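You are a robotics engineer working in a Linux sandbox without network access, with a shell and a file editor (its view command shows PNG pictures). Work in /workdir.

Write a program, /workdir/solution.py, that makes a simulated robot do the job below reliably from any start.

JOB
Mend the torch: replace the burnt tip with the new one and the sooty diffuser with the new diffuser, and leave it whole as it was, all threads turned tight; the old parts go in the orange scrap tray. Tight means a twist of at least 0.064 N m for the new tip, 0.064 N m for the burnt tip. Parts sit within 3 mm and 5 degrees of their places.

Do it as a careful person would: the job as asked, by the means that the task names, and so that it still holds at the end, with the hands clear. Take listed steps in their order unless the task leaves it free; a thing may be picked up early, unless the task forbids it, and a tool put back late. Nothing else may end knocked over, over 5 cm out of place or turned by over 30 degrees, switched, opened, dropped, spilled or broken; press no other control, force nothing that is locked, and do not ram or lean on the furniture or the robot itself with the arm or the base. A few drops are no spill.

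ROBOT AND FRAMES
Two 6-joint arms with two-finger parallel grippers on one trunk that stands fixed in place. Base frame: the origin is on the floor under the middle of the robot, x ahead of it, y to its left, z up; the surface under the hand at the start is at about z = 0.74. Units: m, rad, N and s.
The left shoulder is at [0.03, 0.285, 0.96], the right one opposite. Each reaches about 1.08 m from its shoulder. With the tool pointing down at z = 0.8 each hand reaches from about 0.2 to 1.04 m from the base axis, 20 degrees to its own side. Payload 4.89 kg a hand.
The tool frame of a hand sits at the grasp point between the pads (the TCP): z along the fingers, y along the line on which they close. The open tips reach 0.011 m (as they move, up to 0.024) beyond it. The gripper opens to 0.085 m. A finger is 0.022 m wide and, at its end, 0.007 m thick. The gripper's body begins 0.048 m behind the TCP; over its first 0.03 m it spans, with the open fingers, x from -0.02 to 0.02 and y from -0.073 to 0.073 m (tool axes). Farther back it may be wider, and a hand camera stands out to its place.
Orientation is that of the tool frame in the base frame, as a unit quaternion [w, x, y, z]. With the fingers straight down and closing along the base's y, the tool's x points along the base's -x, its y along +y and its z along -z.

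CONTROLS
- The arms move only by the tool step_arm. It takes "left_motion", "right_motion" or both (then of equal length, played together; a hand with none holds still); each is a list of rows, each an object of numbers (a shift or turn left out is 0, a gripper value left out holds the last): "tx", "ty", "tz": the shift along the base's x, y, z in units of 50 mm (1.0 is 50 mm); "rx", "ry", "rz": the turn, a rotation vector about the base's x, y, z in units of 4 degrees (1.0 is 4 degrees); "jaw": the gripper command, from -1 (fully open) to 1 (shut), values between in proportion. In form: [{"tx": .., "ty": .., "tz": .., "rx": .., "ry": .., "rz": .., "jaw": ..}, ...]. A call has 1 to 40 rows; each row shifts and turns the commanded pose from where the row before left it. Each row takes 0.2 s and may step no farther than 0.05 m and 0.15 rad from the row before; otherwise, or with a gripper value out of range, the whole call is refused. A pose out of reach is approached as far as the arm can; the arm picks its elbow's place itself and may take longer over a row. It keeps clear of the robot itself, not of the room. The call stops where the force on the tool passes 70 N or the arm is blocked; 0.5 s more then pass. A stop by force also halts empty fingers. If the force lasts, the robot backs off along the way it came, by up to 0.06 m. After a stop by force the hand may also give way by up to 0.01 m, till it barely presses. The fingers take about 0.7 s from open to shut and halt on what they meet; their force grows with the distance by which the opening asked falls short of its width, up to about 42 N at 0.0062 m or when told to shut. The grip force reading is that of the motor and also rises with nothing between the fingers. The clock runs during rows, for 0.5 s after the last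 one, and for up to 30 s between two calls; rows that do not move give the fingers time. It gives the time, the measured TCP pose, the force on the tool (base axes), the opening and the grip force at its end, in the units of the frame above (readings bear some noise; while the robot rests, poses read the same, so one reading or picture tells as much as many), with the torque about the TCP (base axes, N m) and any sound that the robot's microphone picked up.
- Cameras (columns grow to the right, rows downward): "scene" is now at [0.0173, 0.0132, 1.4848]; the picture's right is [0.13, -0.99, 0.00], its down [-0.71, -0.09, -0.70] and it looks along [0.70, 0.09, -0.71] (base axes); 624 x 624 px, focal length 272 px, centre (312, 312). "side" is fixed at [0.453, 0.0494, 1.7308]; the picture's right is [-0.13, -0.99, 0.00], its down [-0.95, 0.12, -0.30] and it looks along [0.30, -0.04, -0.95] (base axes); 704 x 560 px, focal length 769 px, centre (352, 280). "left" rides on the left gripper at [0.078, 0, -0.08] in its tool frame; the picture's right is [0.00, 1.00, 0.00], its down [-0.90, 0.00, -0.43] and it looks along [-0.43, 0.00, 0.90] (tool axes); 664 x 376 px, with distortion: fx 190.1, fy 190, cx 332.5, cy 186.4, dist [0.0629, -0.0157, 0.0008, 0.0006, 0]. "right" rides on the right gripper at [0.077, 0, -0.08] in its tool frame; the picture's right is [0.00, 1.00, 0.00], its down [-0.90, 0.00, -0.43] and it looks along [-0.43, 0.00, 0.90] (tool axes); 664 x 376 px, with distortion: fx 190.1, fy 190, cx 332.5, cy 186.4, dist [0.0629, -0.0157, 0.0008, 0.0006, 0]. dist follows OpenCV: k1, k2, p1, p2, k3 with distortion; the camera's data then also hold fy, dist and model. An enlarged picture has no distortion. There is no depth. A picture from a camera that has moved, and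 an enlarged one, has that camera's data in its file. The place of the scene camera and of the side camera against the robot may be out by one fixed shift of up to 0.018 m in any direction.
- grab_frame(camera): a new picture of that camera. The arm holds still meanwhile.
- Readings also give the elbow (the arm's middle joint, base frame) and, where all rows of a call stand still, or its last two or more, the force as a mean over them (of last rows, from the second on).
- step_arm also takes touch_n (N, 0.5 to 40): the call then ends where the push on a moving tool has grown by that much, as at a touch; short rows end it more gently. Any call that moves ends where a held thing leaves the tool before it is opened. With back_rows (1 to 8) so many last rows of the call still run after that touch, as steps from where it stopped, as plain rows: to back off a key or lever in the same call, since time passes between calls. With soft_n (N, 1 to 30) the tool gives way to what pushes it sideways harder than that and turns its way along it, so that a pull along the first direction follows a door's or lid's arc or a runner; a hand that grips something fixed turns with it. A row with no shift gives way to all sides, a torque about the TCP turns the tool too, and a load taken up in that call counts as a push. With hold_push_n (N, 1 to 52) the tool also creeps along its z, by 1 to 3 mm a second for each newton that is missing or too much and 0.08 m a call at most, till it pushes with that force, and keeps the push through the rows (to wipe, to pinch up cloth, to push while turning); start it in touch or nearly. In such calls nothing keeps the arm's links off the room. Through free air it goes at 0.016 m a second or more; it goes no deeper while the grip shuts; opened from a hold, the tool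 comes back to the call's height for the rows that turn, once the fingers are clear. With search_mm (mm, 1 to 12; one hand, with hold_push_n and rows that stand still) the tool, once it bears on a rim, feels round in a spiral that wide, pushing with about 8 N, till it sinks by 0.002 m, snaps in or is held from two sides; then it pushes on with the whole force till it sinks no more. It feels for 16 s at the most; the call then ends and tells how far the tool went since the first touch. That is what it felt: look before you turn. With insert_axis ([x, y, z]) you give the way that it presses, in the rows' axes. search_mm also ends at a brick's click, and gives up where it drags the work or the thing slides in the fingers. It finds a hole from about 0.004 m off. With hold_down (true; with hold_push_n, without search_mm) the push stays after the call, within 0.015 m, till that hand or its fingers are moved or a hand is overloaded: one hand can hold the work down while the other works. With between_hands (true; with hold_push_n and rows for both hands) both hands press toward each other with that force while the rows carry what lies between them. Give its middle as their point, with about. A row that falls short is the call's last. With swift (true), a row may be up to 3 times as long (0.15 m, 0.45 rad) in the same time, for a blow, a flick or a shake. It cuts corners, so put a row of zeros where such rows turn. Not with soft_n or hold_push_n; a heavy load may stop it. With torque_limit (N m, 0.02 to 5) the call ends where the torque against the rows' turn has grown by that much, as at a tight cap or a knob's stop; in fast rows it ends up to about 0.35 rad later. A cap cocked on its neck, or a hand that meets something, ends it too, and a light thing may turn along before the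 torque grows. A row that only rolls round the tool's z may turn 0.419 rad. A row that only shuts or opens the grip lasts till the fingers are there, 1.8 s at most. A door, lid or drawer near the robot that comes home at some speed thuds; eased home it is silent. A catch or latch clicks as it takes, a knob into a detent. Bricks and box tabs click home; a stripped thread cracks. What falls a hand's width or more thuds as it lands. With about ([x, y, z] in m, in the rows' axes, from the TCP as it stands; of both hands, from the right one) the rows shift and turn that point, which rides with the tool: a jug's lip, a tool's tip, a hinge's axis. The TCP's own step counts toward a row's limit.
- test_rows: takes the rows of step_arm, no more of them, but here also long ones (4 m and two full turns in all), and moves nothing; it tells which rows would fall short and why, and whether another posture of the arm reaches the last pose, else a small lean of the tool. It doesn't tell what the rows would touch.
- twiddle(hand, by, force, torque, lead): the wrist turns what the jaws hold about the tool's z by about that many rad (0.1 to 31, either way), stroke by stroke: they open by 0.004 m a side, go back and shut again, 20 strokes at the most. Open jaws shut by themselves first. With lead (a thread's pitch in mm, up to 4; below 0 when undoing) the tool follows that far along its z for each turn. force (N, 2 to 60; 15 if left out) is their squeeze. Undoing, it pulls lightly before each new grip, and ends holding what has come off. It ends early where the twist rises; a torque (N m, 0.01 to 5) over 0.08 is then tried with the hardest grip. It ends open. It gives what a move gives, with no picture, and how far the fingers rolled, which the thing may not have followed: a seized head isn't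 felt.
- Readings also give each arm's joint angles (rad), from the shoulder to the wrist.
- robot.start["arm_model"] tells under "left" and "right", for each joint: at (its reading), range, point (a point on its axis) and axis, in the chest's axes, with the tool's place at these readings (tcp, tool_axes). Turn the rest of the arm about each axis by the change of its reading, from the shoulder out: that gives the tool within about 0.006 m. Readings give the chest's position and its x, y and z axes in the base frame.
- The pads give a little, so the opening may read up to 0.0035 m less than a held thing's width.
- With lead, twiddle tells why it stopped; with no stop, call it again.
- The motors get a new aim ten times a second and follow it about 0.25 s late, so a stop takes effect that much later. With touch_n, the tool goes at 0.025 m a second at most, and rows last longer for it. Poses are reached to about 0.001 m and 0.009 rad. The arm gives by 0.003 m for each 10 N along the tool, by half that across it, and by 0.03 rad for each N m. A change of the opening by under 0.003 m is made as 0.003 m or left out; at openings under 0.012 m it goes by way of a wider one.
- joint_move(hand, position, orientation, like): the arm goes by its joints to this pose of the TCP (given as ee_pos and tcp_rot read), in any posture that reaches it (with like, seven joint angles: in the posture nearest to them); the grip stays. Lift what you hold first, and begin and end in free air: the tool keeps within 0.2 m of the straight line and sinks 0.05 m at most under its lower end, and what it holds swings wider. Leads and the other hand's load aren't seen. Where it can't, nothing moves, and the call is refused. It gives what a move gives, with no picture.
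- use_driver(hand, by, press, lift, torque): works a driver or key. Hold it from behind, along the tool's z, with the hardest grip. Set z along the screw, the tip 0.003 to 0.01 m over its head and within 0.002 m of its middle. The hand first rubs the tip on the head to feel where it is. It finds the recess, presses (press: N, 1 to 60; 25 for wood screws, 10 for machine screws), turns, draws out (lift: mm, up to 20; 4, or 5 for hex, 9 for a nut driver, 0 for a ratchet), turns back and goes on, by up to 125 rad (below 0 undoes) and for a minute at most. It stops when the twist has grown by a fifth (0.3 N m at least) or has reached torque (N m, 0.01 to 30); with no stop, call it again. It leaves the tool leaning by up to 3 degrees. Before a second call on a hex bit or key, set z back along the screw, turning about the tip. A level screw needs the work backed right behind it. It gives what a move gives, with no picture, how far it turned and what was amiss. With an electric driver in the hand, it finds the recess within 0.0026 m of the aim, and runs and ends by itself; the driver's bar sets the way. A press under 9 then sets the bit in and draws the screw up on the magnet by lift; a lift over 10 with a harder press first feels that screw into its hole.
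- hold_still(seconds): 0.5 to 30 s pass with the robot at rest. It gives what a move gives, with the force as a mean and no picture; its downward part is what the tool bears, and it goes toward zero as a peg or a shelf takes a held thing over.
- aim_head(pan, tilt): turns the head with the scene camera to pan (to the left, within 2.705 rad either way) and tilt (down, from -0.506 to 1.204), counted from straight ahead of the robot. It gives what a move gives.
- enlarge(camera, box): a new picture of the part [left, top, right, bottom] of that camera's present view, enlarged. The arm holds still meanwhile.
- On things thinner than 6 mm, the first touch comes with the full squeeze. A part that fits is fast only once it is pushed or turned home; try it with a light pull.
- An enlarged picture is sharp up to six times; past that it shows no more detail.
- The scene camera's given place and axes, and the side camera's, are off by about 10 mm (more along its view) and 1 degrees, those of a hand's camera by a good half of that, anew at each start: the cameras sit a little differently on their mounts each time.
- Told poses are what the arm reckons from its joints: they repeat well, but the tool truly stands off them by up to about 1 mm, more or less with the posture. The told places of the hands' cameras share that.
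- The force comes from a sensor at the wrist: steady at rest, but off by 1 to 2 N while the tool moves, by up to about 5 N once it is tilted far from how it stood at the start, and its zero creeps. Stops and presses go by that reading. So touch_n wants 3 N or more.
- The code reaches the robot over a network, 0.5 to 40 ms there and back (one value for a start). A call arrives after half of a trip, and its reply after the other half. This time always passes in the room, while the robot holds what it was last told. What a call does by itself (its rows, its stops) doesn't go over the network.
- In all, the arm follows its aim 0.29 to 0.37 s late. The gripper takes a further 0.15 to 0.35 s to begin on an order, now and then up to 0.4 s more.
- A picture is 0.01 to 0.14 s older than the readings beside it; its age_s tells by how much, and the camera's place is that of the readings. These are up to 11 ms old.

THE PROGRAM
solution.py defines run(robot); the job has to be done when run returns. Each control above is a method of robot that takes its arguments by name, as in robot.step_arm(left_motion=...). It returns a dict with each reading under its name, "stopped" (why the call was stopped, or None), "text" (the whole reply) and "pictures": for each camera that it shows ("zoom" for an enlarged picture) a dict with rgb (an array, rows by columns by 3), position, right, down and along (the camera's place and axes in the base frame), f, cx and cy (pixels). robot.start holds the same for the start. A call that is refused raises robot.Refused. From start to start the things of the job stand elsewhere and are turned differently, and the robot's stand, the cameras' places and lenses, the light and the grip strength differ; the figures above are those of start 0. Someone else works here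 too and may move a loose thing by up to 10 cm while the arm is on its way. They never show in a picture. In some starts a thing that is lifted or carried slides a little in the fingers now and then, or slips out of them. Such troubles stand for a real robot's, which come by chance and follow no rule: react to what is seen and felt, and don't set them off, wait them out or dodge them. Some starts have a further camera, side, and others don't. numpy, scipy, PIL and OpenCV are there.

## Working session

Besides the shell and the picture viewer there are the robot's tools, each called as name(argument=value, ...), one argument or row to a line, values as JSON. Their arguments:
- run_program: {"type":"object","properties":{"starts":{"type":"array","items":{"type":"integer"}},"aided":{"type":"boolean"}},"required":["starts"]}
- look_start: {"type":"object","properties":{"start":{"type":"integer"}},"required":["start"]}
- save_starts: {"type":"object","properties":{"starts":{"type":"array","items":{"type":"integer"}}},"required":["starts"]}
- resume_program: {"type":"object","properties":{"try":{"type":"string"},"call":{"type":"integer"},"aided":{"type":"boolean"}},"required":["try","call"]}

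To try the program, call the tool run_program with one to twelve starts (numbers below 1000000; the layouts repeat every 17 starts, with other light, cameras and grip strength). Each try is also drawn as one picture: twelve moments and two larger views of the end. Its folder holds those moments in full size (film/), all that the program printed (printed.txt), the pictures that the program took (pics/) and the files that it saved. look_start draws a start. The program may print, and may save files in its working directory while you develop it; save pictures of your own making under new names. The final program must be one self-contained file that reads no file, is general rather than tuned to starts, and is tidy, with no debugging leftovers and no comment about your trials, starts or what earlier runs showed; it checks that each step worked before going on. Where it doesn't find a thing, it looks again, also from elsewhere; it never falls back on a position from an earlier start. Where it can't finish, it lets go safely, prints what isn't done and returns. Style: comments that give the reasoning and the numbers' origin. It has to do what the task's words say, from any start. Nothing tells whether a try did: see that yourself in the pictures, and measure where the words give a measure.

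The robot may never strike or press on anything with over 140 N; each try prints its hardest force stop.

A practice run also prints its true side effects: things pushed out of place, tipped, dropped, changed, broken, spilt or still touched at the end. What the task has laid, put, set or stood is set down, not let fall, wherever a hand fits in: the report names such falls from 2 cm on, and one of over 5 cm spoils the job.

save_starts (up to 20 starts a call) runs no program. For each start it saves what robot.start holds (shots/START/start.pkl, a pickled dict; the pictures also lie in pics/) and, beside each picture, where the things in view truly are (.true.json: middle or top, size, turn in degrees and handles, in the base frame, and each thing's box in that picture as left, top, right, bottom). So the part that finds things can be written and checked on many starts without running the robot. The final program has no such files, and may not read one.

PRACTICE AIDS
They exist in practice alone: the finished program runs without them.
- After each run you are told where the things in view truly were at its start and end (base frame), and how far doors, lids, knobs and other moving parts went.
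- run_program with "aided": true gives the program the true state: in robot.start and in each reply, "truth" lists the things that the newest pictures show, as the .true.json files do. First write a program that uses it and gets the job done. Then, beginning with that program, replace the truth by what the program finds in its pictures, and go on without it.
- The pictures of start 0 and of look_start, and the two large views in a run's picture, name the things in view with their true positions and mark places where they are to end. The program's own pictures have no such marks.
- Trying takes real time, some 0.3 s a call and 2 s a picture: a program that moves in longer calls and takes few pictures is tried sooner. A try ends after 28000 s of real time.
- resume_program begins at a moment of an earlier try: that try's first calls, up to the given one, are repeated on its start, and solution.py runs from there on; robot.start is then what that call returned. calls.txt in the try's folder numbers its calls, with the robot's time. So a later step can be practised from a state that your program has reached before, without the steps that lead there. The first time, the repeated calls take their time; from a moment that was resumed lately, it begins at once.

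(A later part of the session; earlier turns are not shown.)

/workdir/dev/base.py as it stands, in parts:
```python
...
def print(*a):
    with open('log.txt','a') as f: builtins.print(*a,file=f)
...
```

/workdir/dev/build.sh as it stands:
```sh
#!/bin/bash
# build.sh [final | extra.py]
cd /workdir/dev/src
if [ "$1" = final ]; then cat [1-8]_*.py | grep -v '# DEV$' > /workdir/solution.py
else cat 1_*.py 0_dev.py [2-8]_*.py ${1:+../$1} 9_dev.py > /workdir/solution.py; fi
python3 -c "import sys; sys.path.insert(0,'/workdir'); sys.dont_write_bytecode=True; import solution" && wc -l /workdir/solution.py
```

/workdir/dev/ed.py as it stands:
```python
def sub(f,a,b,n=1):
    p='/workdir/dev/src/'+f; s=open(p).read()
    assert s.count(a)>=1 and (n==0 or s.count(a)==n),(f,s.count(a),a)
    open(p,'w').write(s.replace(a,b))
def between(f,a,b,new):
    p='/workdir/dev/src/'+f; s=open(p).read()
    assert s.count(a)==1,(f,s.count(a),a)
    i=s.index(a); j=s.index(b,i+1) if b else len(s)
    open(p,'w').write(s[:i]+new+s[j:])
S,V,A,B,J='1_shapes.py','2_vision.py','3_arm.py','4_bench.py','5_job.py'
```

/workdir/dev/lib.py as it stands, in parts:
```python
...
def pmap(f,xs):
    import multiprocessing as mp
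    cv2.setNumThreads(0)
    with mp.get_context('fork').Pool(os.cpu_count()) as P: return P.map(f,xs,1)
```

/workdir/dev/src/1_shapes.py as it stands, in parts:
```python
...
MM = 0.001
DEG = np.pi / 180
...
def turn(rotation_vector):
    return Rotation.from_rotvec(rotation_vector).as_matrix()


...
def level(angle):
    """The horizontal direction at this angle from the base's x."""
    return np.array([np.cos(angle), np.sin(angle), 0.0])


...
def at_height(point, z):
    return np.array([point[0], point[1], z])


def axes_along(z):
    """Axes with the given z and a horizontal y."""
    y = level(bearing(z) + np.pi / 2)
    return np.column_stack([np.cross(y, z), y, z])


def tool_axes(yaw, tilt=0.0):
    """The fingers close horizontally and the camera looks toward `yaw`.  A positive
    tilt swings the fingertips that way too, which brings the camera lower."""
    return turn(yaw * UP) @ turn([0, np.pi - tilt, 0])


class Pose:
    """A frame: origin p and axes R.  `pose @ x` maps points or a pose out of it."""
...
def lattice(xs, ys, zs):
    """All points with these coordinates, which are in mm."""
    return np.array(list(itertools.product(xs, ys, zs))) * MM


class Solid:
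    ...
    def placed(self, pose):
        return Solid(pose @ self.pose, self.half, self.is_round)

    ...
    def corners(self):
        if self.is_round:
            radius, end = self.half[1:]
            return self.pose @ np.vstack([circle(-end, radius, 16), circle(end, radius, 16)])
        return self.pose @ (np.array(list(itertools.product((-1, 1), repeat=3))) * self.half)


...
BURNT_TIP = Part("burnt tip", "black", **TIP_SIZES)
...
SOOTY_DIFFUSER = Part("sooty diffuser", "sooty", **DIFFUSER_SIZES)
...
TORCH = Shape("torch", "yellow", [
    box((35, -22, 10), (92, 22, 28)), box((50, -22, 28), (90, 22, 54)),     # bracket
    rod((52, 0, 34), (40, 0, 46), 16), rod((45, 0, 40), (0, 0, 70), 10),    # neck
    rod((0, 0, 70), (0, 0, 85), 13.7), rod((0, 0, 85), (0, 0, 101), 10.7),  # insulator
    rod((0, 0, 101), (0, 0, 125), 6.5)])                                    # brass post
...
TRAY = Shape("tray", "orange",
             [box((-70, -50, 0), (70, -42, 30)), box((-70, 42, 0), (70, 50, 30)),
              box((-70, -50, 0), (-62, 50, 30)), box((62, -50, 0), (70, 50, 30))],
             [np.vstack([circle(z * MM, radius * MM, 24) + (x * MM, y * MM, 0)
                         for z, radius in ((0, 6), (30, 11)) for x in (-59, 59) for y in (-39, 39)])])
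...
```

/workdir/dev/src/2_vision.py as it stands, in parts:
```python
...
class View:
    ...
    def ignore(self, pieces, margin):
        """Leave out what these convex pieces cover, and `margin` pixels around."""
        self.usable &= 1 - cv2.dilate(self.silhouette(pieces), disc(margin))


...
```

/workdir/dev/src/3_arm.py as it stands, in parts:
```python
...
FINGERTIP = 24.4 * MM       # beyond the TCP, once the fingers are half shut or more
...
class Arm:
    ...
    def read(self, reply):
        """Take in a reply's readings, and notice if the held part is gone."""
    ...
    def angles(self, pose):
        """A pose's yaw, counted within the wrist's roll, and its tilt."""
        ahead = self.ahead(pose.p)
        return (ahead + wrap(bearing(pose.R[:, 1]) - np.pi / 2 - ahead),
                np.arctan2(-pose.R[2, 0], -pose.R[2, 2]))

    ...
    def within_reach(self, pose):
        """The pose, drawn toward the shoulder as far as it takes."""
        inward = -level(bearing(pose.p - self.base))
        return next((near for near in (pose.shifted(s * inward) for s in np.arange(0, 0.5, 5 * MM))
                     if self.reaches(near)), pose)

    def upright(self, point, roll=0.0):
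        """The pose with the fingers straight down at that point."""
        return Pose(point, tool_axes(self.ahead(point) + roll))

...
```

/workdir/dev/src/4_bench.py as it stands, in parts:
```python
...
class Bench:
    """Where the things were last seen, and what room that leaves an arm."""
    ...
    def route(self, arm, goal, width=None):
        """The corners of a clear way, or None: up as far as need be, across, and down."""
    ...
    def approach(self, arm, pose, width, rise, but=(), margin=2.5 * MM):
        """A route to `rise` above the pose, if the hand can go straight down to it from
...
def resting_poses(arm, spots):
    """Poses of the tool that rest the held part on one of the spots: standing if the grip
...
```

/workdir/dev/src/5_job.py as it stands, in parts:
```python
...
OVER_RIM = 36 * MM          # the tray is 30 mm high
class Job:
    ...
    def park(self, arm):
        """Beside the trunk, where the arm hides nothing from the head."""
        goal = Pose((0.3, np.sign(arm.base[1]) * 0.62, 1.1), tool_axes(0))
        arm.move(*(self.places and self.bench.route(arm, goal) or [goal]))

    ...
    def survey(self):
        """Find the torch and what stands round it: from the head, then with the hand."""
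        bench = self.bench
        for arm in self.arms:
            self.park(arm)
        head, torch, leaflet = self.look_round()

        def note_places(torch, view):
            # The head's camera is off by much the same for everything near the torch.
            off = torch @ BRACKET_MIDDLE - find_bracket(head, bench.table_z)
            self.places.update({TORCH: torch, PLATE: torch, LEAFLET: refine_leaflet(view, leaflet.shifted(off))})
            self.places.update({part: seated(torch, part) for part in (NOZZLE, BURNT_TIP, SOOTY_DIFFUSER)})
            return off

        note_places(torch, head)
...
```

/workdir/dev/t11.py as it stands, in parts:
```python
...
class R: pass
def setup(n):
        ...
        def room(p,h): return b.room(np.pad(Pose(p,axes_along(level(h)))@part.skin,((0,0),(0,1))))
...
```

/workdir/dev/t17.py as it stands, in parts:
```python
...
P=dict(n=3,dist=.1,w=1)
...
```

```bash
cd /workdir/dev; cat > e.py <<'E'
from ed import *
sub(J,'''            self.park(arm)
        head, torch''','''            self.park(arm)
        self.places.clear()
        head, torch''')
E
python3 e.py; cat > t18.py <<'E'
exec(open('t11.py').read().split('def sample')[0])
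def one(i):
    g=np.random.default_rng(i); job=setup(102+i%17); b=job.bench; arm=job.arm; idle=job.arms[0]
    idle.pose=Pose((0.3,0.62,1.1),tool_axes(0))
    if i//17%2: job.places[idle.bulk()]=Pose((0,0,0))
    t0=job.places.pop(TRAY)
    while 1:
        t=Pose(t0.p+(i>=68)*g.uniform(.03,.1)*level(g.uniform(0,6.28)),t0.R)
        if b.room(np.pad(t@TRAY.pieces[0],((0,0),(0,1))))>.003 or i<68: break
    job.places[TRAY]=t
    job.places[BURNT_TIP]=Pose(t@(g.uniform(-.04,.04),g.uniform(-.02,.02),.01),axes_along(level(g.uniform(0,6.28))))
    part=arm.held=SOOTY_DIFFUSER; arm.in_hand=Pose((0,0,FINGERTIP+part.bare-part.length/2),turn([0,np.pi,0])); arm.width=.0195
    arm.aim=arm.pose=arm.within_reach(arm.upright(at_height(job.places[TORCH].p,.96)))
    h=arm.within_reach(arm.upright(at_height(t.p,.96))); okh=bool(b.route(arm,h)); arm.aim=arm.pose=h
    floor=[4]; t1=time.process_time()
    roomy = [spot for spot in t @ lattice((20, -20, 0, 35, -35), (0, 12, -12), floor) if b.room(np.array([[*spot, 22 * MM]])) > 0]
    others = t @ lattice(range(-45, 46, 10), (0, 12, -12, 24, -24), floor)
    for k,sp in enumerate((roomy,others)):
        for rest in resting_poses(arm,sp):
            if b.approach(arm,rest,arm.width+.012,OVER_RIM): return i,okh,k,round(arm.angles(rest)[1]/DEG),t.p,time.process_time()-t1
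    return i,okh,-1,0,t.p,time.process_time()-t1
import collections
Rs=pmap(one,range(17*14))
for nm,X in (('unmoved',Rs[:68]),('moved',Rs[68:])):
    for bulk in (0,1): print(nm,bulk,collections.Counter(r[1:4] for r in X if r[0]//17%2==bulk))
for r in Rs:
    if r[2]<0 or not r[1]: print(r)
print(max(r[5] for r in Rs))
E
time python3 t18.py
```

```text
unmoved 0 Counter({(True, 0, 0): 29, (True, 0, 15): 5})
unmoved 1 Counter({(True, 0, 0): 28, (True, 0, 15): 4, (True, 1, 0): 2})
moved 0 Counter({(True, 0, 0): 63, (True, 0, 15): 13, (True, 1, 0): 5, (True, 0, 30): 3, (True, 1, 15): 1})
moved 1 Counter({(True, 0, 0): 64, (True, 0, 15): 11, (True, 1, 0): 6, (True, 0, 30): 3, (True, 1, 30): 1})
1.115244336
real	0m11.468s
user	0m21.256s
sys	0m0.374s
```

```bash
cd /workdir/dev; python3 - <<'E'
s=open('t17.py').read()
i=s.index('P=dict'); j=s.index('C=[]')
s=s[:i]+'''P=dict()
_s=Bench.sightings
def sightings(self, view, part):
    if part.colour in P['c']: view.ignore([wall.placed(self.places[TRAY]).corners() for wall in TRAY.solids], P['m'])
    return _s(self,view,part)
'''+s[j:].replace('01[46]','01[467]')
open('t17.py','w').write(s)
E
time python3 t17.py "[dict(c=('sooty','black','white'),m=1),dict(m=0)]"
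```

```text
old
    nozzle [(-1, 2), (0, 25), (1, 1)] mean n 1.1
    burnt tip [(-1, 4), (0, 27), (1, 4), (2, 4), (3, 1), (4, 2)] mean n 6.2
    new tip [(0, 62), (1, 4)] mean n 1.3
    sooty diffuser [(-1, 4), (0, 23), (1, 9), (2, 6), (3, 4), (4, 3)] mean n 7.1
    new diffuser [(-1, 2), (0, 55), (1, 1)] mean n 2.3
{'c': ('sooty', 'black', 'white'), 'm': 1}
    nozzle [(-1, 2), (0, 25), (1, 1)] mean n 1.1
    burnt tip [(-1, 3), (0, 30), (1, 6), (2, 1), (4, 2)] mean n 5.5
    new tip [(0, 62), (1, 4)] mean n 1.3
    sooty diffuser [(-1, 4), (0, 22), (1, 16), (2, 3), (3, 4)] mean n 5.9
    new diffuser [(-1, 2), (0, 55), (1, 1)] mean n 2.0
{'c': ('sooty', 'black', 'white'), 'm': 0}
    nozzle [(-1, 2), (0, 25), (1, 1)] mean n 1.1
    burnt tip [(-1, 3), (0, 31), (1, 4), (3, 2), (4, 2)] mean n 6.2
    new tip [(0, 62), (1, 4)] mean n 1.3
    sooty diffuser [(-1, 4), (0, 22), (1, 15), (2, 3), (3, 3), (4, 2)] mean n 7.1
    new diffuser [(-1, 2), (0, 55), (1, 1)] mean n 2.2
('new diffuser', '014_start114', 34, -1, 3, np.float64(0.3), np.False_, array([ 0.563, -0.11 ,  0.751]))
('sooty diffuser', '014_start116', 143, -1, 2, np.float64(0.52), np.True_, array([0.714, 0.056, 0.754]))
('burnt tip', '014_start118', 107, -1, 6, np.float64(0.5), np.False_, array([0.677, 0.14 , 0.758]))
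('nozzle', '014_start122', 623, -1, 1, np.float64(0.58), np.False_, array([ 0.352, -0.159,  0.754]))
('sooty diffuser', '016_start116', 146, -1, 3, np.float64(0.5), np.True_, array([0.735, 0.039, 0.755]))
('burnt tip', '016_start120', 124, -1, 7, np.float64(0.49), np.True_, array([0.732, 0.052, 0.75 ]))
('burnt tip', '016_start120', 147, -1, 3, np.float64(0.4), np.True_, array([0.732, 0.052, 0.75 ]))
('new diffuser', '016_start120', 240, -1, 0, np.float64(0.35), np.False_, array([ 0.729, -0.109,  0.751]))
('sooty diffuser', '016_start126', 197, -1, 3, np.float64(0.55), np.True_, array([0.666, 0.161, 0.755]))
('nozzle', '016_start127', 315, -1, 1, np.float64(0.41), np.False_, array([0.3  , 0.102, 0.754]))
('sooty diffuser', '016_start128', 153, 4, 8, np.float64(0.35), np.True_, array([0.647, 0.259, 0.753]))
('burnt tip', '016_start135', 95, 4, 8, np.float64(0.48), np.False_, array([ 0.465, -0.018,  0.746]))
('sooty diffuser', '017_start120', 179, -1, 3, np.float64(0.47), np.False_, array([0.741, 0.044, 0.781]))
('burnt tip', '017_start128', 126, 4, 9, np.float64(0.53), np.False_, array([0.687, 0.54 , 0.746]))
('sooty diffuser', '017_start131', 179, 4, 7, np.float64(0.33), np.False_, array([0.675, 0.028, 0.751]))
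real	0m49.856s
user	1m22.916s
sys	0m15.312s
```

```bash
cd /workdir/dev; grep -n "sightings" ../runs/017_start120/log.txt | sed -n 5,20p | sed 's/array//g' | cut -c1-200; grep "sooty" ../runs/017_start120/log.txt | grep -E "locate.*\[ ?0.7[45]" | sed -E 's/ +/ /g' | cut -c1-200 | head
```

```text
153:[ 398.7 #134] sightings [([0.7422, 0.0789, 0.7516]), ([0.7034, 0.0412, 0.7516]), ([0.4606, 0.4865, 0.7516]), ([0.4921, 0.4831, 0.7516]), ([ 0.9239, -0.2958,  0.7516])]
190:[ 455.0 #165] sightings [([0.7542, 0.0391, 0.7466]), ([0.7435, 0.0794, 0.7466]), ([0.664 , 0.1508, 0.7466]), ([0.7252, 0.1813, 0.7466]), ([ 0.7554, -0.058 ,  0.7466]), ([ 0.939 , -0.3215,  0.7466]
210:[ 485.4 #179] sightings [([ 0.9298, -0.3001,  0.7466]), ([0.7785, 0.0706, 0.7466]), ([ 0.7992, -0.0871,  0.7466])]
221:[ 506.6 #187] sightings [([0.7446, 0.0794, 0.7466]), ([0.7434, 0.0302, 0.7466]), ([0.6623, 0.1439, 0.7466]), ([0.7773, 0.0474, 0.7466]), ([0.7263, 0.1796, 0.7466]), ([ 0.8172, -0.1089,  0.7466]), 
245:[ 551.4 #204] sightings [([0.7093, 0.0427, 0.7466]), ([0.6643, 0.1313, 0.7466]), ([ 0.7532, -0.0267,  0.7466]), ([0.7232, 0.1822, 0.7466]), ([0.6741, 0.1617, 0.7466]), ([ 0.7894, -0.0882,  0.7466]
262:[ 589.3 #216] sightings [([ 0.9251, -0.293 ,  0.7466])]
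267:[ 603.8 #220] sightings [([ 0.9412, -0.294 ,  0.7466]), ([0.6597, 0.1656, 0.7466]), ([0.5132, 0.4952, 0.7466])]
281:[ 631.1 #230] sightings [([ 0.7557, -0.0616,  0.7466]), ([ 0.7619, -0.0778,  0.7466])]
295:[ 651.7 #240] sightings [([0.7038, 0.0435, 0.7466]), ([0.7844, 0.0282, 0.7466]), ([0.6905, 0.0816, 0.7466]), ([ 0.321 , -0.2651,  0.7466]), ([ 0.7494, -0.0421,  0.7466]), ([0.7393, 0.1795, 0.7466]
312:[ 686.3 #252] sightings [([0.6613, 0.1307, 0.7466]), ([0.7527, 0.0088, 0.7466]), ([0.6962, 0.0466, 0.7466]), ([ 0.7553, -0.0873,  0.7466])]
346:[ 747.6 #278] sightings [([0.7436, 0.0796, 0.7466]), ([0.7557, 0.0402, 0.7466]), ([0.6647, 0.1518, 0.7466]), ([0.7258, 0.1813, 0.7466]), ([ 0.7589, -0.0678,  0.7466]), ([ 0.8186, -0.2399,  0.7466]
369:[ 788.0 #294] sightings [([ 0.9297, -0.3001,  0.7466]), ([0.7781, 0.0727, 0.7466]), ([ 0.7973, -0.0813,  0.7466]), ([ 0.8061, -0.1308,  0.7466])]
386:[ 811.7 #306] sightings [([0.7442, 0.0785, 0.7466]), ([0.7415, 0.0295, 0.7466]), ([0.6629, 0.1458, 0.7466]), ([0.7204, 0.1764, 0.7466]), ([0.6983, 0.0437, 0.7466]), ([ 0.7516, -0.0382,  0.7466]), 
407:[ 852.6 #321] sightings [([0.7086, 0.042 , 0.7466]), ([0.6848, 0.0947, 0.7466]), ([ 0.7942, -0.0854,  0.7466]), ([0.6645, 0.1311, 0.7466]), ([0.6731, 0.1608, 0.7466])]
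421:[ 883.2 #331] sightings [([ 0.9258, -0.294 ,  0.7466]), ([ 0.8069, -0.1343,  0.7466])]
429:[ 903.5 #337] sightings [([ 0.9449, -0.2928,  0.7466]), ([ 0.8238, -0.2724,  0.7466]), ([ 0.8242, -0.3216,  0.7466]), ([0.6602, 0.1728, 0.7466]), ([0.5181, 0.4963, 0.7466])]
[ 467.1 #171] FIT 30 locate1 sooty diffuser [0.7409 0.0726 0.7529] axis [-0.85 -0.526 -0.03 ] score 0.54 sharp 0.36 moved [0.3 0.5 0.3] [-1.8 1.7 0. ] vs truth [ -0.1 28.6 -28.1]
[ 471.0 #173] FIT 31 locate2 sooty diffuser [0.747 0.082 0.7488] axis [-0.723 -0.691 0.02 ] score 0.40 sharp 0.25 moved [ 4.3 -1.3 -4.3] [-1.7 -1.2 0. ] vs truth [ 6. 38. -32.2]
[ 517.7 #190] FIT 37 locate1 sooty diffuser [0.7491 0.0725 0.7536] axis [-0.377 -0.924 0.064] score 0.57 sharp 0.44 moved [-0.5 2.5 0.9] [-1.8 -3.7 0. ] vs truth [ 8.1 28.5 -27.4]
[ 524.1 #192] FIT 38 locate2 sooty diffuser [0.7453 0.076 0.7489] axis [-0.454 -0.889 0.059] score 0.51 sharp 0.28 moved [ 4.3 -2.4 -0.7] [ 3.1 -3.4 0. ] vs truth [ 4.3 32. -32.1]
[ 544.5 #200] FIT 42 locate1 sooty diffuser [0.759 0.0548 0.7482] axis [-0.894 -0.446 0.039] score 0.54 sharp 0.34 moved [1. 1.4 0.2] [ 3.5 -2.2 0. ] vs truth [ 18. 10.8 -32.8]
[ 548.4 #202] FIT 43 locate2 sooty diffuser [0.7558 0.0603 0.7548] axis [0. 0. 1.] score 0.35 sharp 0.35 moved [-1.5 -3.3 4.6] [0. 0. 0.] vs truth [ 14.8 16.3 -26.2]
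[ 572.2 #210] FIT 46 locate1 sooty diffuser [ 0.7488 -0.0127 0.7504] axis [-0.012 1. 0.011] score 0.40 sharp 0.48 moved [-1.3 0.7 0.2] [-0.7 -0.6 0. ] vs truth [ 7.8 -56.7 -30.6]
[ 576.1 #212] FIT 47 locate2 sooty diffuser [ 0.7534 -0.0153 0.7435] axis [0.006 1. 0. ] score 0.29 sharp 0.32 moved [ 5.6 -3.9 2.7] [ 0.4 -0. 0. ] vs truth [ 12.4 -59.3 -37.5]
[ 581.8 #214] FIT 48 locate1 sooty diffuser [0.741 0.1613 0.7508] axis [-0.908 -0.42 -0.019] score 0.00 sharp 0.33 moved [-1.6 1.5 -0.9] [5.2 1.1 0. ] vs truth [ 0. 117.3 -30.2]
[ 635.4 #232] FIT 54 locate1 sooty diffuser [ 0.7484 -0.0357 0.7516] axis [0. 1. 0.001] score 0.42 sharp 0.53 moved [-2.4 1.1 0.9] [ 0. -0. 0.] vs truth [ 7.4 -79.7 -29.4]
```

```bash
cd /workdir/dev; ./build.sh
```

```text
1774 /workdir/solution.py
```

run_program(
  starts=[200,201,202,203,204,205,206,207,208,209,210,211],
)

```text
start 200: the program ran to its end; ended at 643 s after 201 calls; force stops 0; side effects: none; picture: runs/018_start200/film.png
truly, at the start (base frame, m): new diffuser middle [0.662, 0.02, 0.751], turned -148.0 degrees; new tip middle [0.598, -0.141, 0.758], turned -155.0 degrees; torch nozzle middle [0.784, 0.0, 0.861], turned -90.0 degrees; burnt tip middle [0.784, 0.0, 0.875], turned -90.0 degrees; orange scrap tray top [0.791, 0.195, 0.744], turned -94.0 degrees; orange scrap tray middle [0.791, 0.195, 0.755], turned -94.0 degrees
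truly, at the end (base frame, m): new diffuser middle [0.784, 0.0, 0.852], turned -140.0 degrees; new tip middle [0.784, 0.0, 0.875], turned -163.0 degrees; torch nozzle middle [0.784, 0.0, 0.861], turned -87.0 degrees; burnt tip middle [0.786, 0.208, 0.75], turned -60.0 degrees; sooty diffuser middle [0.789, 0.179, 0.755], turned -32.0 degrees; orange scrap tray top [0.791, 0.195, 0.744], turned -94.0 degrees
The new tip bore a twist of 0.14 N m.
The torch is mended and the old parts are in the tray.
sim 643 s, cpu 11 s, calls 201

start 201: the program ran to its end; ended at 624 s after 196 calls; force stops 0; side effects: none; picture: runs/018_start201/film.png
truly, at the start (base frame, m): new diffuser middle [0.698, -0.283, 0.751], turned 171.0 degrees; new tip middle [0.738, -0.25, 0.758], turned 126.0 degrees; torch nozzle middle [0.784, -0.15, 0.861], turned -90.0 degrees; burnt tip middle [0.784, -0.15, 0.875], turned -90.0 degrees; orange scrap tray top [0.722, 0.087, 0.744], turned -53.0 degrees; orange scrap tray middle [0.722, 0.087, 0.755], turned -53.0 degrees
truly, at the end (base frame, m): new diffuser middle [0.784, -0.149, 0.852], turned -179.0 degrees; new tip middle [0.784, -0.15, 0.875], turned 133.0 degrees; torch nozzle middle [0.784, -0.15, 0.861], turned -92.0 degrees; burnt tip middle [0.711, 0.101, 0.762], turned -71.0 degrees; sooty diffuser middle [0.736, 0.069, 0.755], turned -74.0 degrees; orange scrap tray top [0.722, 0.087, 0.744], turned -53.0 degrees
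The new tip bore a twist of 0.14 N m.
The torch is mended and the old parts are in the tray.
sim 624 s, cpu 11 s, calls 196

start 202: the program ran to its end; ended at 638 s after 200 calls; force stops 0; side effects: none; picture: runs/018_start202/film.png
truly, at the start (base frame, m): new diffuser middle [0.696, -0.187, 0.751], turned -25.0 degrees; new tip middle [0.747, -0.327, 0.758], turned -104.0 degrees; torch nozzle middle [0.784, -0.05, 0.861], turned -90.0 degrees; burnt tip middle [0.784, -0.05, 0.875], turned -90.0 degrees; sooty diffuser middle [0.784, -0.05, 0.852], turned -90.0 degrees; orange scrap tray top [0.738, 0.22, 0.744], turned -107.0 degrees; orange scrap tray middle [0.738, 0.22, 0.755], turned -107.0 degrees
truly, at the end (base frame, m): new diffuser middle [0.784, -0.05, 0.852], turned -17.0 degrees; new tip middle [0.784, -0.05, 0.875], turned -83.0 degrees; torch nozzle middle [0.784, -0.05, 0.861], turned -88.0 degrees; burnt tip middle [0.735, 0.198, 0.762], turned -73.0 degrees; sooty diffuser middle [0.749, 0.24, 0.755], turned -56.0 degrees; orange scrap tray top [0.738, 0.22, 0.744], turned -107.0 degrees
The new tip bore a twist of 0.13 N m.
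The torch is mended and the old parts are in the tray.
sim 638 s, cpu 11 s, calls 200

start 203: the program ran to its end; ended at 690 s after 225 calls; force stops 0; side effects: none; picture: runs/018_start203/film.png
truly, at the start (base frame, m): new diffuser middle [0.528, -0.057, 0.751], turned 95.0 degrees; new tip middle [0.722, -0.034, 0.768], turned -128.0 degrees; torch nozzle middle [0.684, -0.05, 0.861], turned -90.0 degrees; burnt tip middle [0.684, -0.05, 0.875], turned -90.0 degrees; orange scrap tray top [0.611, 0.218, 0.744], turned -118.0 degrees; orange scrap tray middle [0.611, 0.218, 0.755], turned -118.0 degrees
truly, at the end (base frame, m): new diffuser middle [0.684, -0.049, 0.852], turned 92.0 degrees; new tip middle [0.684, -0.05, 0.875], turned -97.0 degrees; torch nozzle middle [0.684, -0.05, 0.861], turned -85.0 degrees; burnt tip middle [0.623, 0.234, 0.762], turned -73.0 degrees; sooty diffuser middle [0.604, 0.199, 0.755], turned -66.0 degrees; orange scrap tray top [0.611, 0.218, 0.744], turned -118.0 degrees
The new tip bore a twist of 0.13 N m.
The torch is mended and the old parts are in the tray.
sim 690 s, cpu 14 s, calls 225

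start 204: the program ran to its end; ended at 660 s after 220 calls; force stops 0; side effects: none; picture: runs/018_start204/film.png
truly, at the start (base frame, m): new diffuser middle [0.767, -0.212, 0.751], turned -21.0 degrees; new tip middle [0.734, -0.06, 0.758], turned 47.0 degrees; torch nozzle middle [0.784, 0.0, 0.861], turned -90.0 degrees; burnt tip middle [0.784, 0.0, 0.875], turned -90.0 degrees; orange scrap tray top [0.652, 0.236, 0.744], turned -69.0 degrees; orange scrap tray middle [0.652, 0.236, 0.755], turned -69.0 degrees
truly, at the end (base frame, m): new diffuser middle [0.784, 0.0, 0.852], turned 3.0 degrees; new tip middle [0.784, 0.0, 0.875], turned 49.0 degrees; torch nozzle middle [0.784, 0.0, 0.861], turned -88.0 degrees; burnt tip middle [0.648, 0.255, 0.762], turned -72.0 degrees; sooty diffuser middle [0.662, 0.218, 0.755], turned -57.0 degrees; orange scrap tray top [0.652, 0.237, 0.744], turned -69.0 degrees
Setback: the new diffuser has moved.
The new tip bore a twist of 0.15 N m.
The torch is mended and the old parts are in the tray.
sim 660 s, cpu 12 s, calls 220

start 205: the program ran to its end; ended at 657 s after 213 calls; force stops 0; side effects: none; picture: runs/018_start205/film.png
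truly, at the start (base frame, m): new diffuser middle [0.714, -0.258, 0.751], turned 155.0 degrees; new tip middle [0.926, -0.3, 0.758], turned -30.0 degrees; torch nozzle middle [0.784, -0.1, 0.861], turned -90.0 degrees; burnt tip middle [0.784, -0.1, 0.875], turned -90.0 degrees; orange scrap tray top [0.722, 0.103, 0.744], turned -67.0 degrees
truly, at the end (base frame, m): new diffuser middle [0.784, -0.1, 0.852], turned 167.0 degrees; new tip middle [0.784, -0.1, 0.875], turned -15.0 degrees; torch nozzle middle [0.784, -0.1, 0.861], turned -91.0 degrees; burnt tip middle [0.715, 0.12, 0.762], turned -72.0 degrees; sooty diffuser middle [0.731, 0.083, 0.755], turned -47.0 degrees; orange scrap tray top [0.722, 0.103, 0.744], turned -67.0 degrees
Setback: the new diffuser has moved.
The new tip bore a twist of 0.13 N m.
The torch is mended and the old parts are in the tray.
sim 657 s, cpu 13 s, calls 213

start 206: the program ran to its end; ended at 631 s after 200 calls; force stops 0; side effects: none; picture: runs/018_start206/film.png
truly, at the start (base frame, m): new diffuser middle [0.717, -0.062, 0.751], turned -27.0 degrees; new tip middle [0.925, -0.211, 0.758], turned -43.0 degrees; torch nozzle middle [0.834, -0.05, 0.861], turned -90.0 degrees; burnt tip middle [0.834, -0.05, 0.875], turned -90.0 degrees; orange scrap tray top [0.67, 0.119, 0.744], turned -73.0 degrees; orange scrap tray middle [0.67, 0.119, 0.755], turned -73.0 degrees
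truly, at the end (base frame, m): new diffuser middle [0.834, -0.05, 0.852], turned -28.0 degrees; new tip middle [0.834, -0.05, 0.875], turned -32.0 degrees; torch nozzle middle [0.834, -0.05, 0.861], turned -89.0 degrees; burnt tip middle [0.667, 0.137, 0.762], turned -73.0 degrees; sooty diffuser middle [0.677, 0.099, 0.755], turned -61.0 degrees; orange scrap tray top [0.67, 0.119, 0.744], turned -73.0 degrees
The new tip bore a twist of 0.15 N m.
The torch is mended and the old parts are in the tray.
sim 631 s, cpu 11 s, calls 200

start 207: the program ran to its end; ended at 680 s after 222 calls; force stops 0; side effects: none; picture: runs/018_start207/film.png
truly, at the start (base frame, m): new diffuser middle [0.675, -0.276, 0.751], turned 24.0 degrees; new tip middle [0.923, -0.318, 0.758], turned 158.0 degrees; torch nozzle middle [0.784, -0.05, 0.861], turned -90.0 degrees; burnt tip middle [0.784, -0.05, 0.875], turned -90.0 degrees; orange scrap tray top [0.689, 0.178, 0.744], turned -57.0 degrees; orange scrap tray middle [0.689, 0.178, 0.755], turned -57.0 degrees
truly, at the end (base frame, m): new diffuser middle [0.784, -0.05, 0.852], turned 41.0 degrees; new tip middle [0.784, -0.05, 0.875], turned 177.0 degrees; torch nozzle middle [0.784, -0.05, 0.861], turned -89.0 degrees; burnt tip middle [0.682, 0.195, 0.762], turned -72.0 degrees; sooty diffuser middle [0.702, 0.16, 0.755], turned -74.0 degrees; orange scrap tray top [0.689, 0.178, 0.744], turned -57.0 degrees
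The new tip bore a twist of 0.16 N m.
The torch is mended and the old parts are in the tray.
sim 680 s, cpu 12 s, calls 222

start 208: the program ran to its end; ended at 620 s after 194 calls; force stops 0; side effects: none; picture: runs/018_start208/film.png
truly, at the start (base frame, m): new diffuser middle [0.631, -0.096, 0.751], turned 1.0 degrees; new tip middle [0.799, -0.186, 0.758], turned -56.0 degrees; torch nozzle middle [0.684, -0.05, 0.861], turned -90.0 degrees; burnt tip middle [0.684, -0.05, 0.875], turned -90.0 degrees; orange scrap tray top [0.66, 0.23, 0.744], turned -50.0 degrees; orange scrap tray middle [0.66, 0.23, 0.755], turned -50.0 degrees
truly, at the end (base frame, m): new diffuser middle [0.684, -0.049, 0.852], turned 18.0 degrees; new tip middle [0.684, -0.05, 0.875], turned -44.0 degrees; torch nozzle middle [0.684, -0.05, 0.861], turned -88.0 degrees; burnt tip middle [0.646, 0.244, 0.762], turned -73.0 degrees; sooty diffuser middle [0.673, 0.214, 0.755], turned -72.0 degrees; orange scrap tray top [0.66, 0.23, 0.744], turned -50.0 degrees
The new tip bore a twist of 0.13 N m.
The torch is mended and the old parts are in the tray.
sim 620 s, cpu 11 s, calls 194

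start 209: the program ran to its end; ended at 648 s after 201 calls; force stops 0; side effects: none; picture: runs/018_start209/film.png
truly, at the start (base frame, m): new diffuser middle [0.708, -0.169, 0.751], turned -29.0 degrees; new tip middle [0.822, -0.116, 0.758], turned 30.0 degrees; torch nozzle middle [0.834, 0.0, 0.861], turned -90.0 degrees; burnt tip middle [0.834, 0.0, 0.875], turned -90.0 degrees; orange scrap tray top [0.737, 0.174, 0.744], turned -121.0 degrees
truly, at the end (base frame, m): new diffuser middle [0.834, 0.0, 0.852], turned -20.0 degrees; new tip middle [0.834, 0.0, 0.875], turned 37.0 degrees; torch nozzle middle [0.834, 0.0, 0.861], turned -87.0 degrees; burnt tip middle [0.75, 0.189, 0.762], turned -80.0 degrees; sooty diffuser middle [0.73, 0.154, 0.755], turned -77.0 degrees; orange scrap tray top [0.737, 0.174, 0.744], turned -121.0 degrees
The new tip bore a twist of 0.15 N m.
The torch is mended and the old parts are in the tray.
sim 648 s, cpu 11 s, calls 201

start 210: the program ran to its end; ended at 653 s after 202 calls; force stops 0; side effects: none; picture: runs/018_start210/film.png
truly, at the start (base frame, m): new diffuser middle [0.687, -0.258, 0.751], turned -171.0 degrees; new tip middle [0.796, -0.296, 0.758], turned 80.0 degrees; torch nozzle middle [0.834, -0.1, 0.861], turned -90.0 degrees; burnt tip middle [0.834, -0.1, 0.875], turned -90.0 degrees; orange scrap tray top [0.789, 0.095, 0.744], turned -70.0 degrees; orange scrap tray middle [0.789, 0.095, 0.755], turned -70.0 degrees
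truly, at the end (base frame, m): new diffuser middle [0.834, -0.1, 0.852], turned -160.0 degrees; new tip middle [0.834, -0.1, 0.875], turned 94.0 degrees; torch nozzle middle [0.834, -0.1, 0.861], turned -91.0 degrees; burnt tip middle [0.785, 0.113, 0.762], turned -74.0 degrees; sooty diffuser middle [0.798, 0.075, 0.755], turned -49.0 degrees; orange scrap tray top [0.789, 0.095, 0.744], turned -70.0 degrees
The new tip bore a twist of 0.14 N m.
The torch is mended and the old parts are in the tray.
sim 653 s, cpu 12 s, calls 202

start 211: the program ran to its end; ended at 637 s after 205 calls; force stops 0; side effects: none; picture: runs/018_start211/film.png
truly, at the start (base frame, m): new diffuser middle [0.807, -0.136, 0.751], turned -172.0 degrees; new tip middle [0.675, -0.105, 0.758], turned -107.0 degrees; torch nozzle middle [0.784, -0.05, 0.861], turned -90.0 degrees; burnt tip middle [0.784, -0.05, 0.875], turned -90.0 degrees; orange scrap tray top [0.682, 0.174, 0.744], turned -109.0 degrees; orange scrap tray middle [0.682, 0.174, 0.755], turned -109.0 degrees
truly, at the end (base frame, m): new diffuser middle [0.784, -0.049, 0.852], turned 164.0 degrees; new tip middle [0.784, -0.05, 0.875], turned -103.0 degrees; torch nozzle middle [0.784, -0.05, 0.861], turned -88.0 degrees; burnt tip middle [0.692, 0.192, 0.762], turned -72.0 degrees; sooty diffuser middle [0.678, 0.154, 0.755], turned -73.0 degrees; orange scrap tray top [0.683, 0.174, 0.744], turned -109.0 degrees
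The new tip bore a twist of 0.13 N m.
The torch is mended and the old parts are in the tray.
sim 637 s, cpu 11 s, calls 205
```

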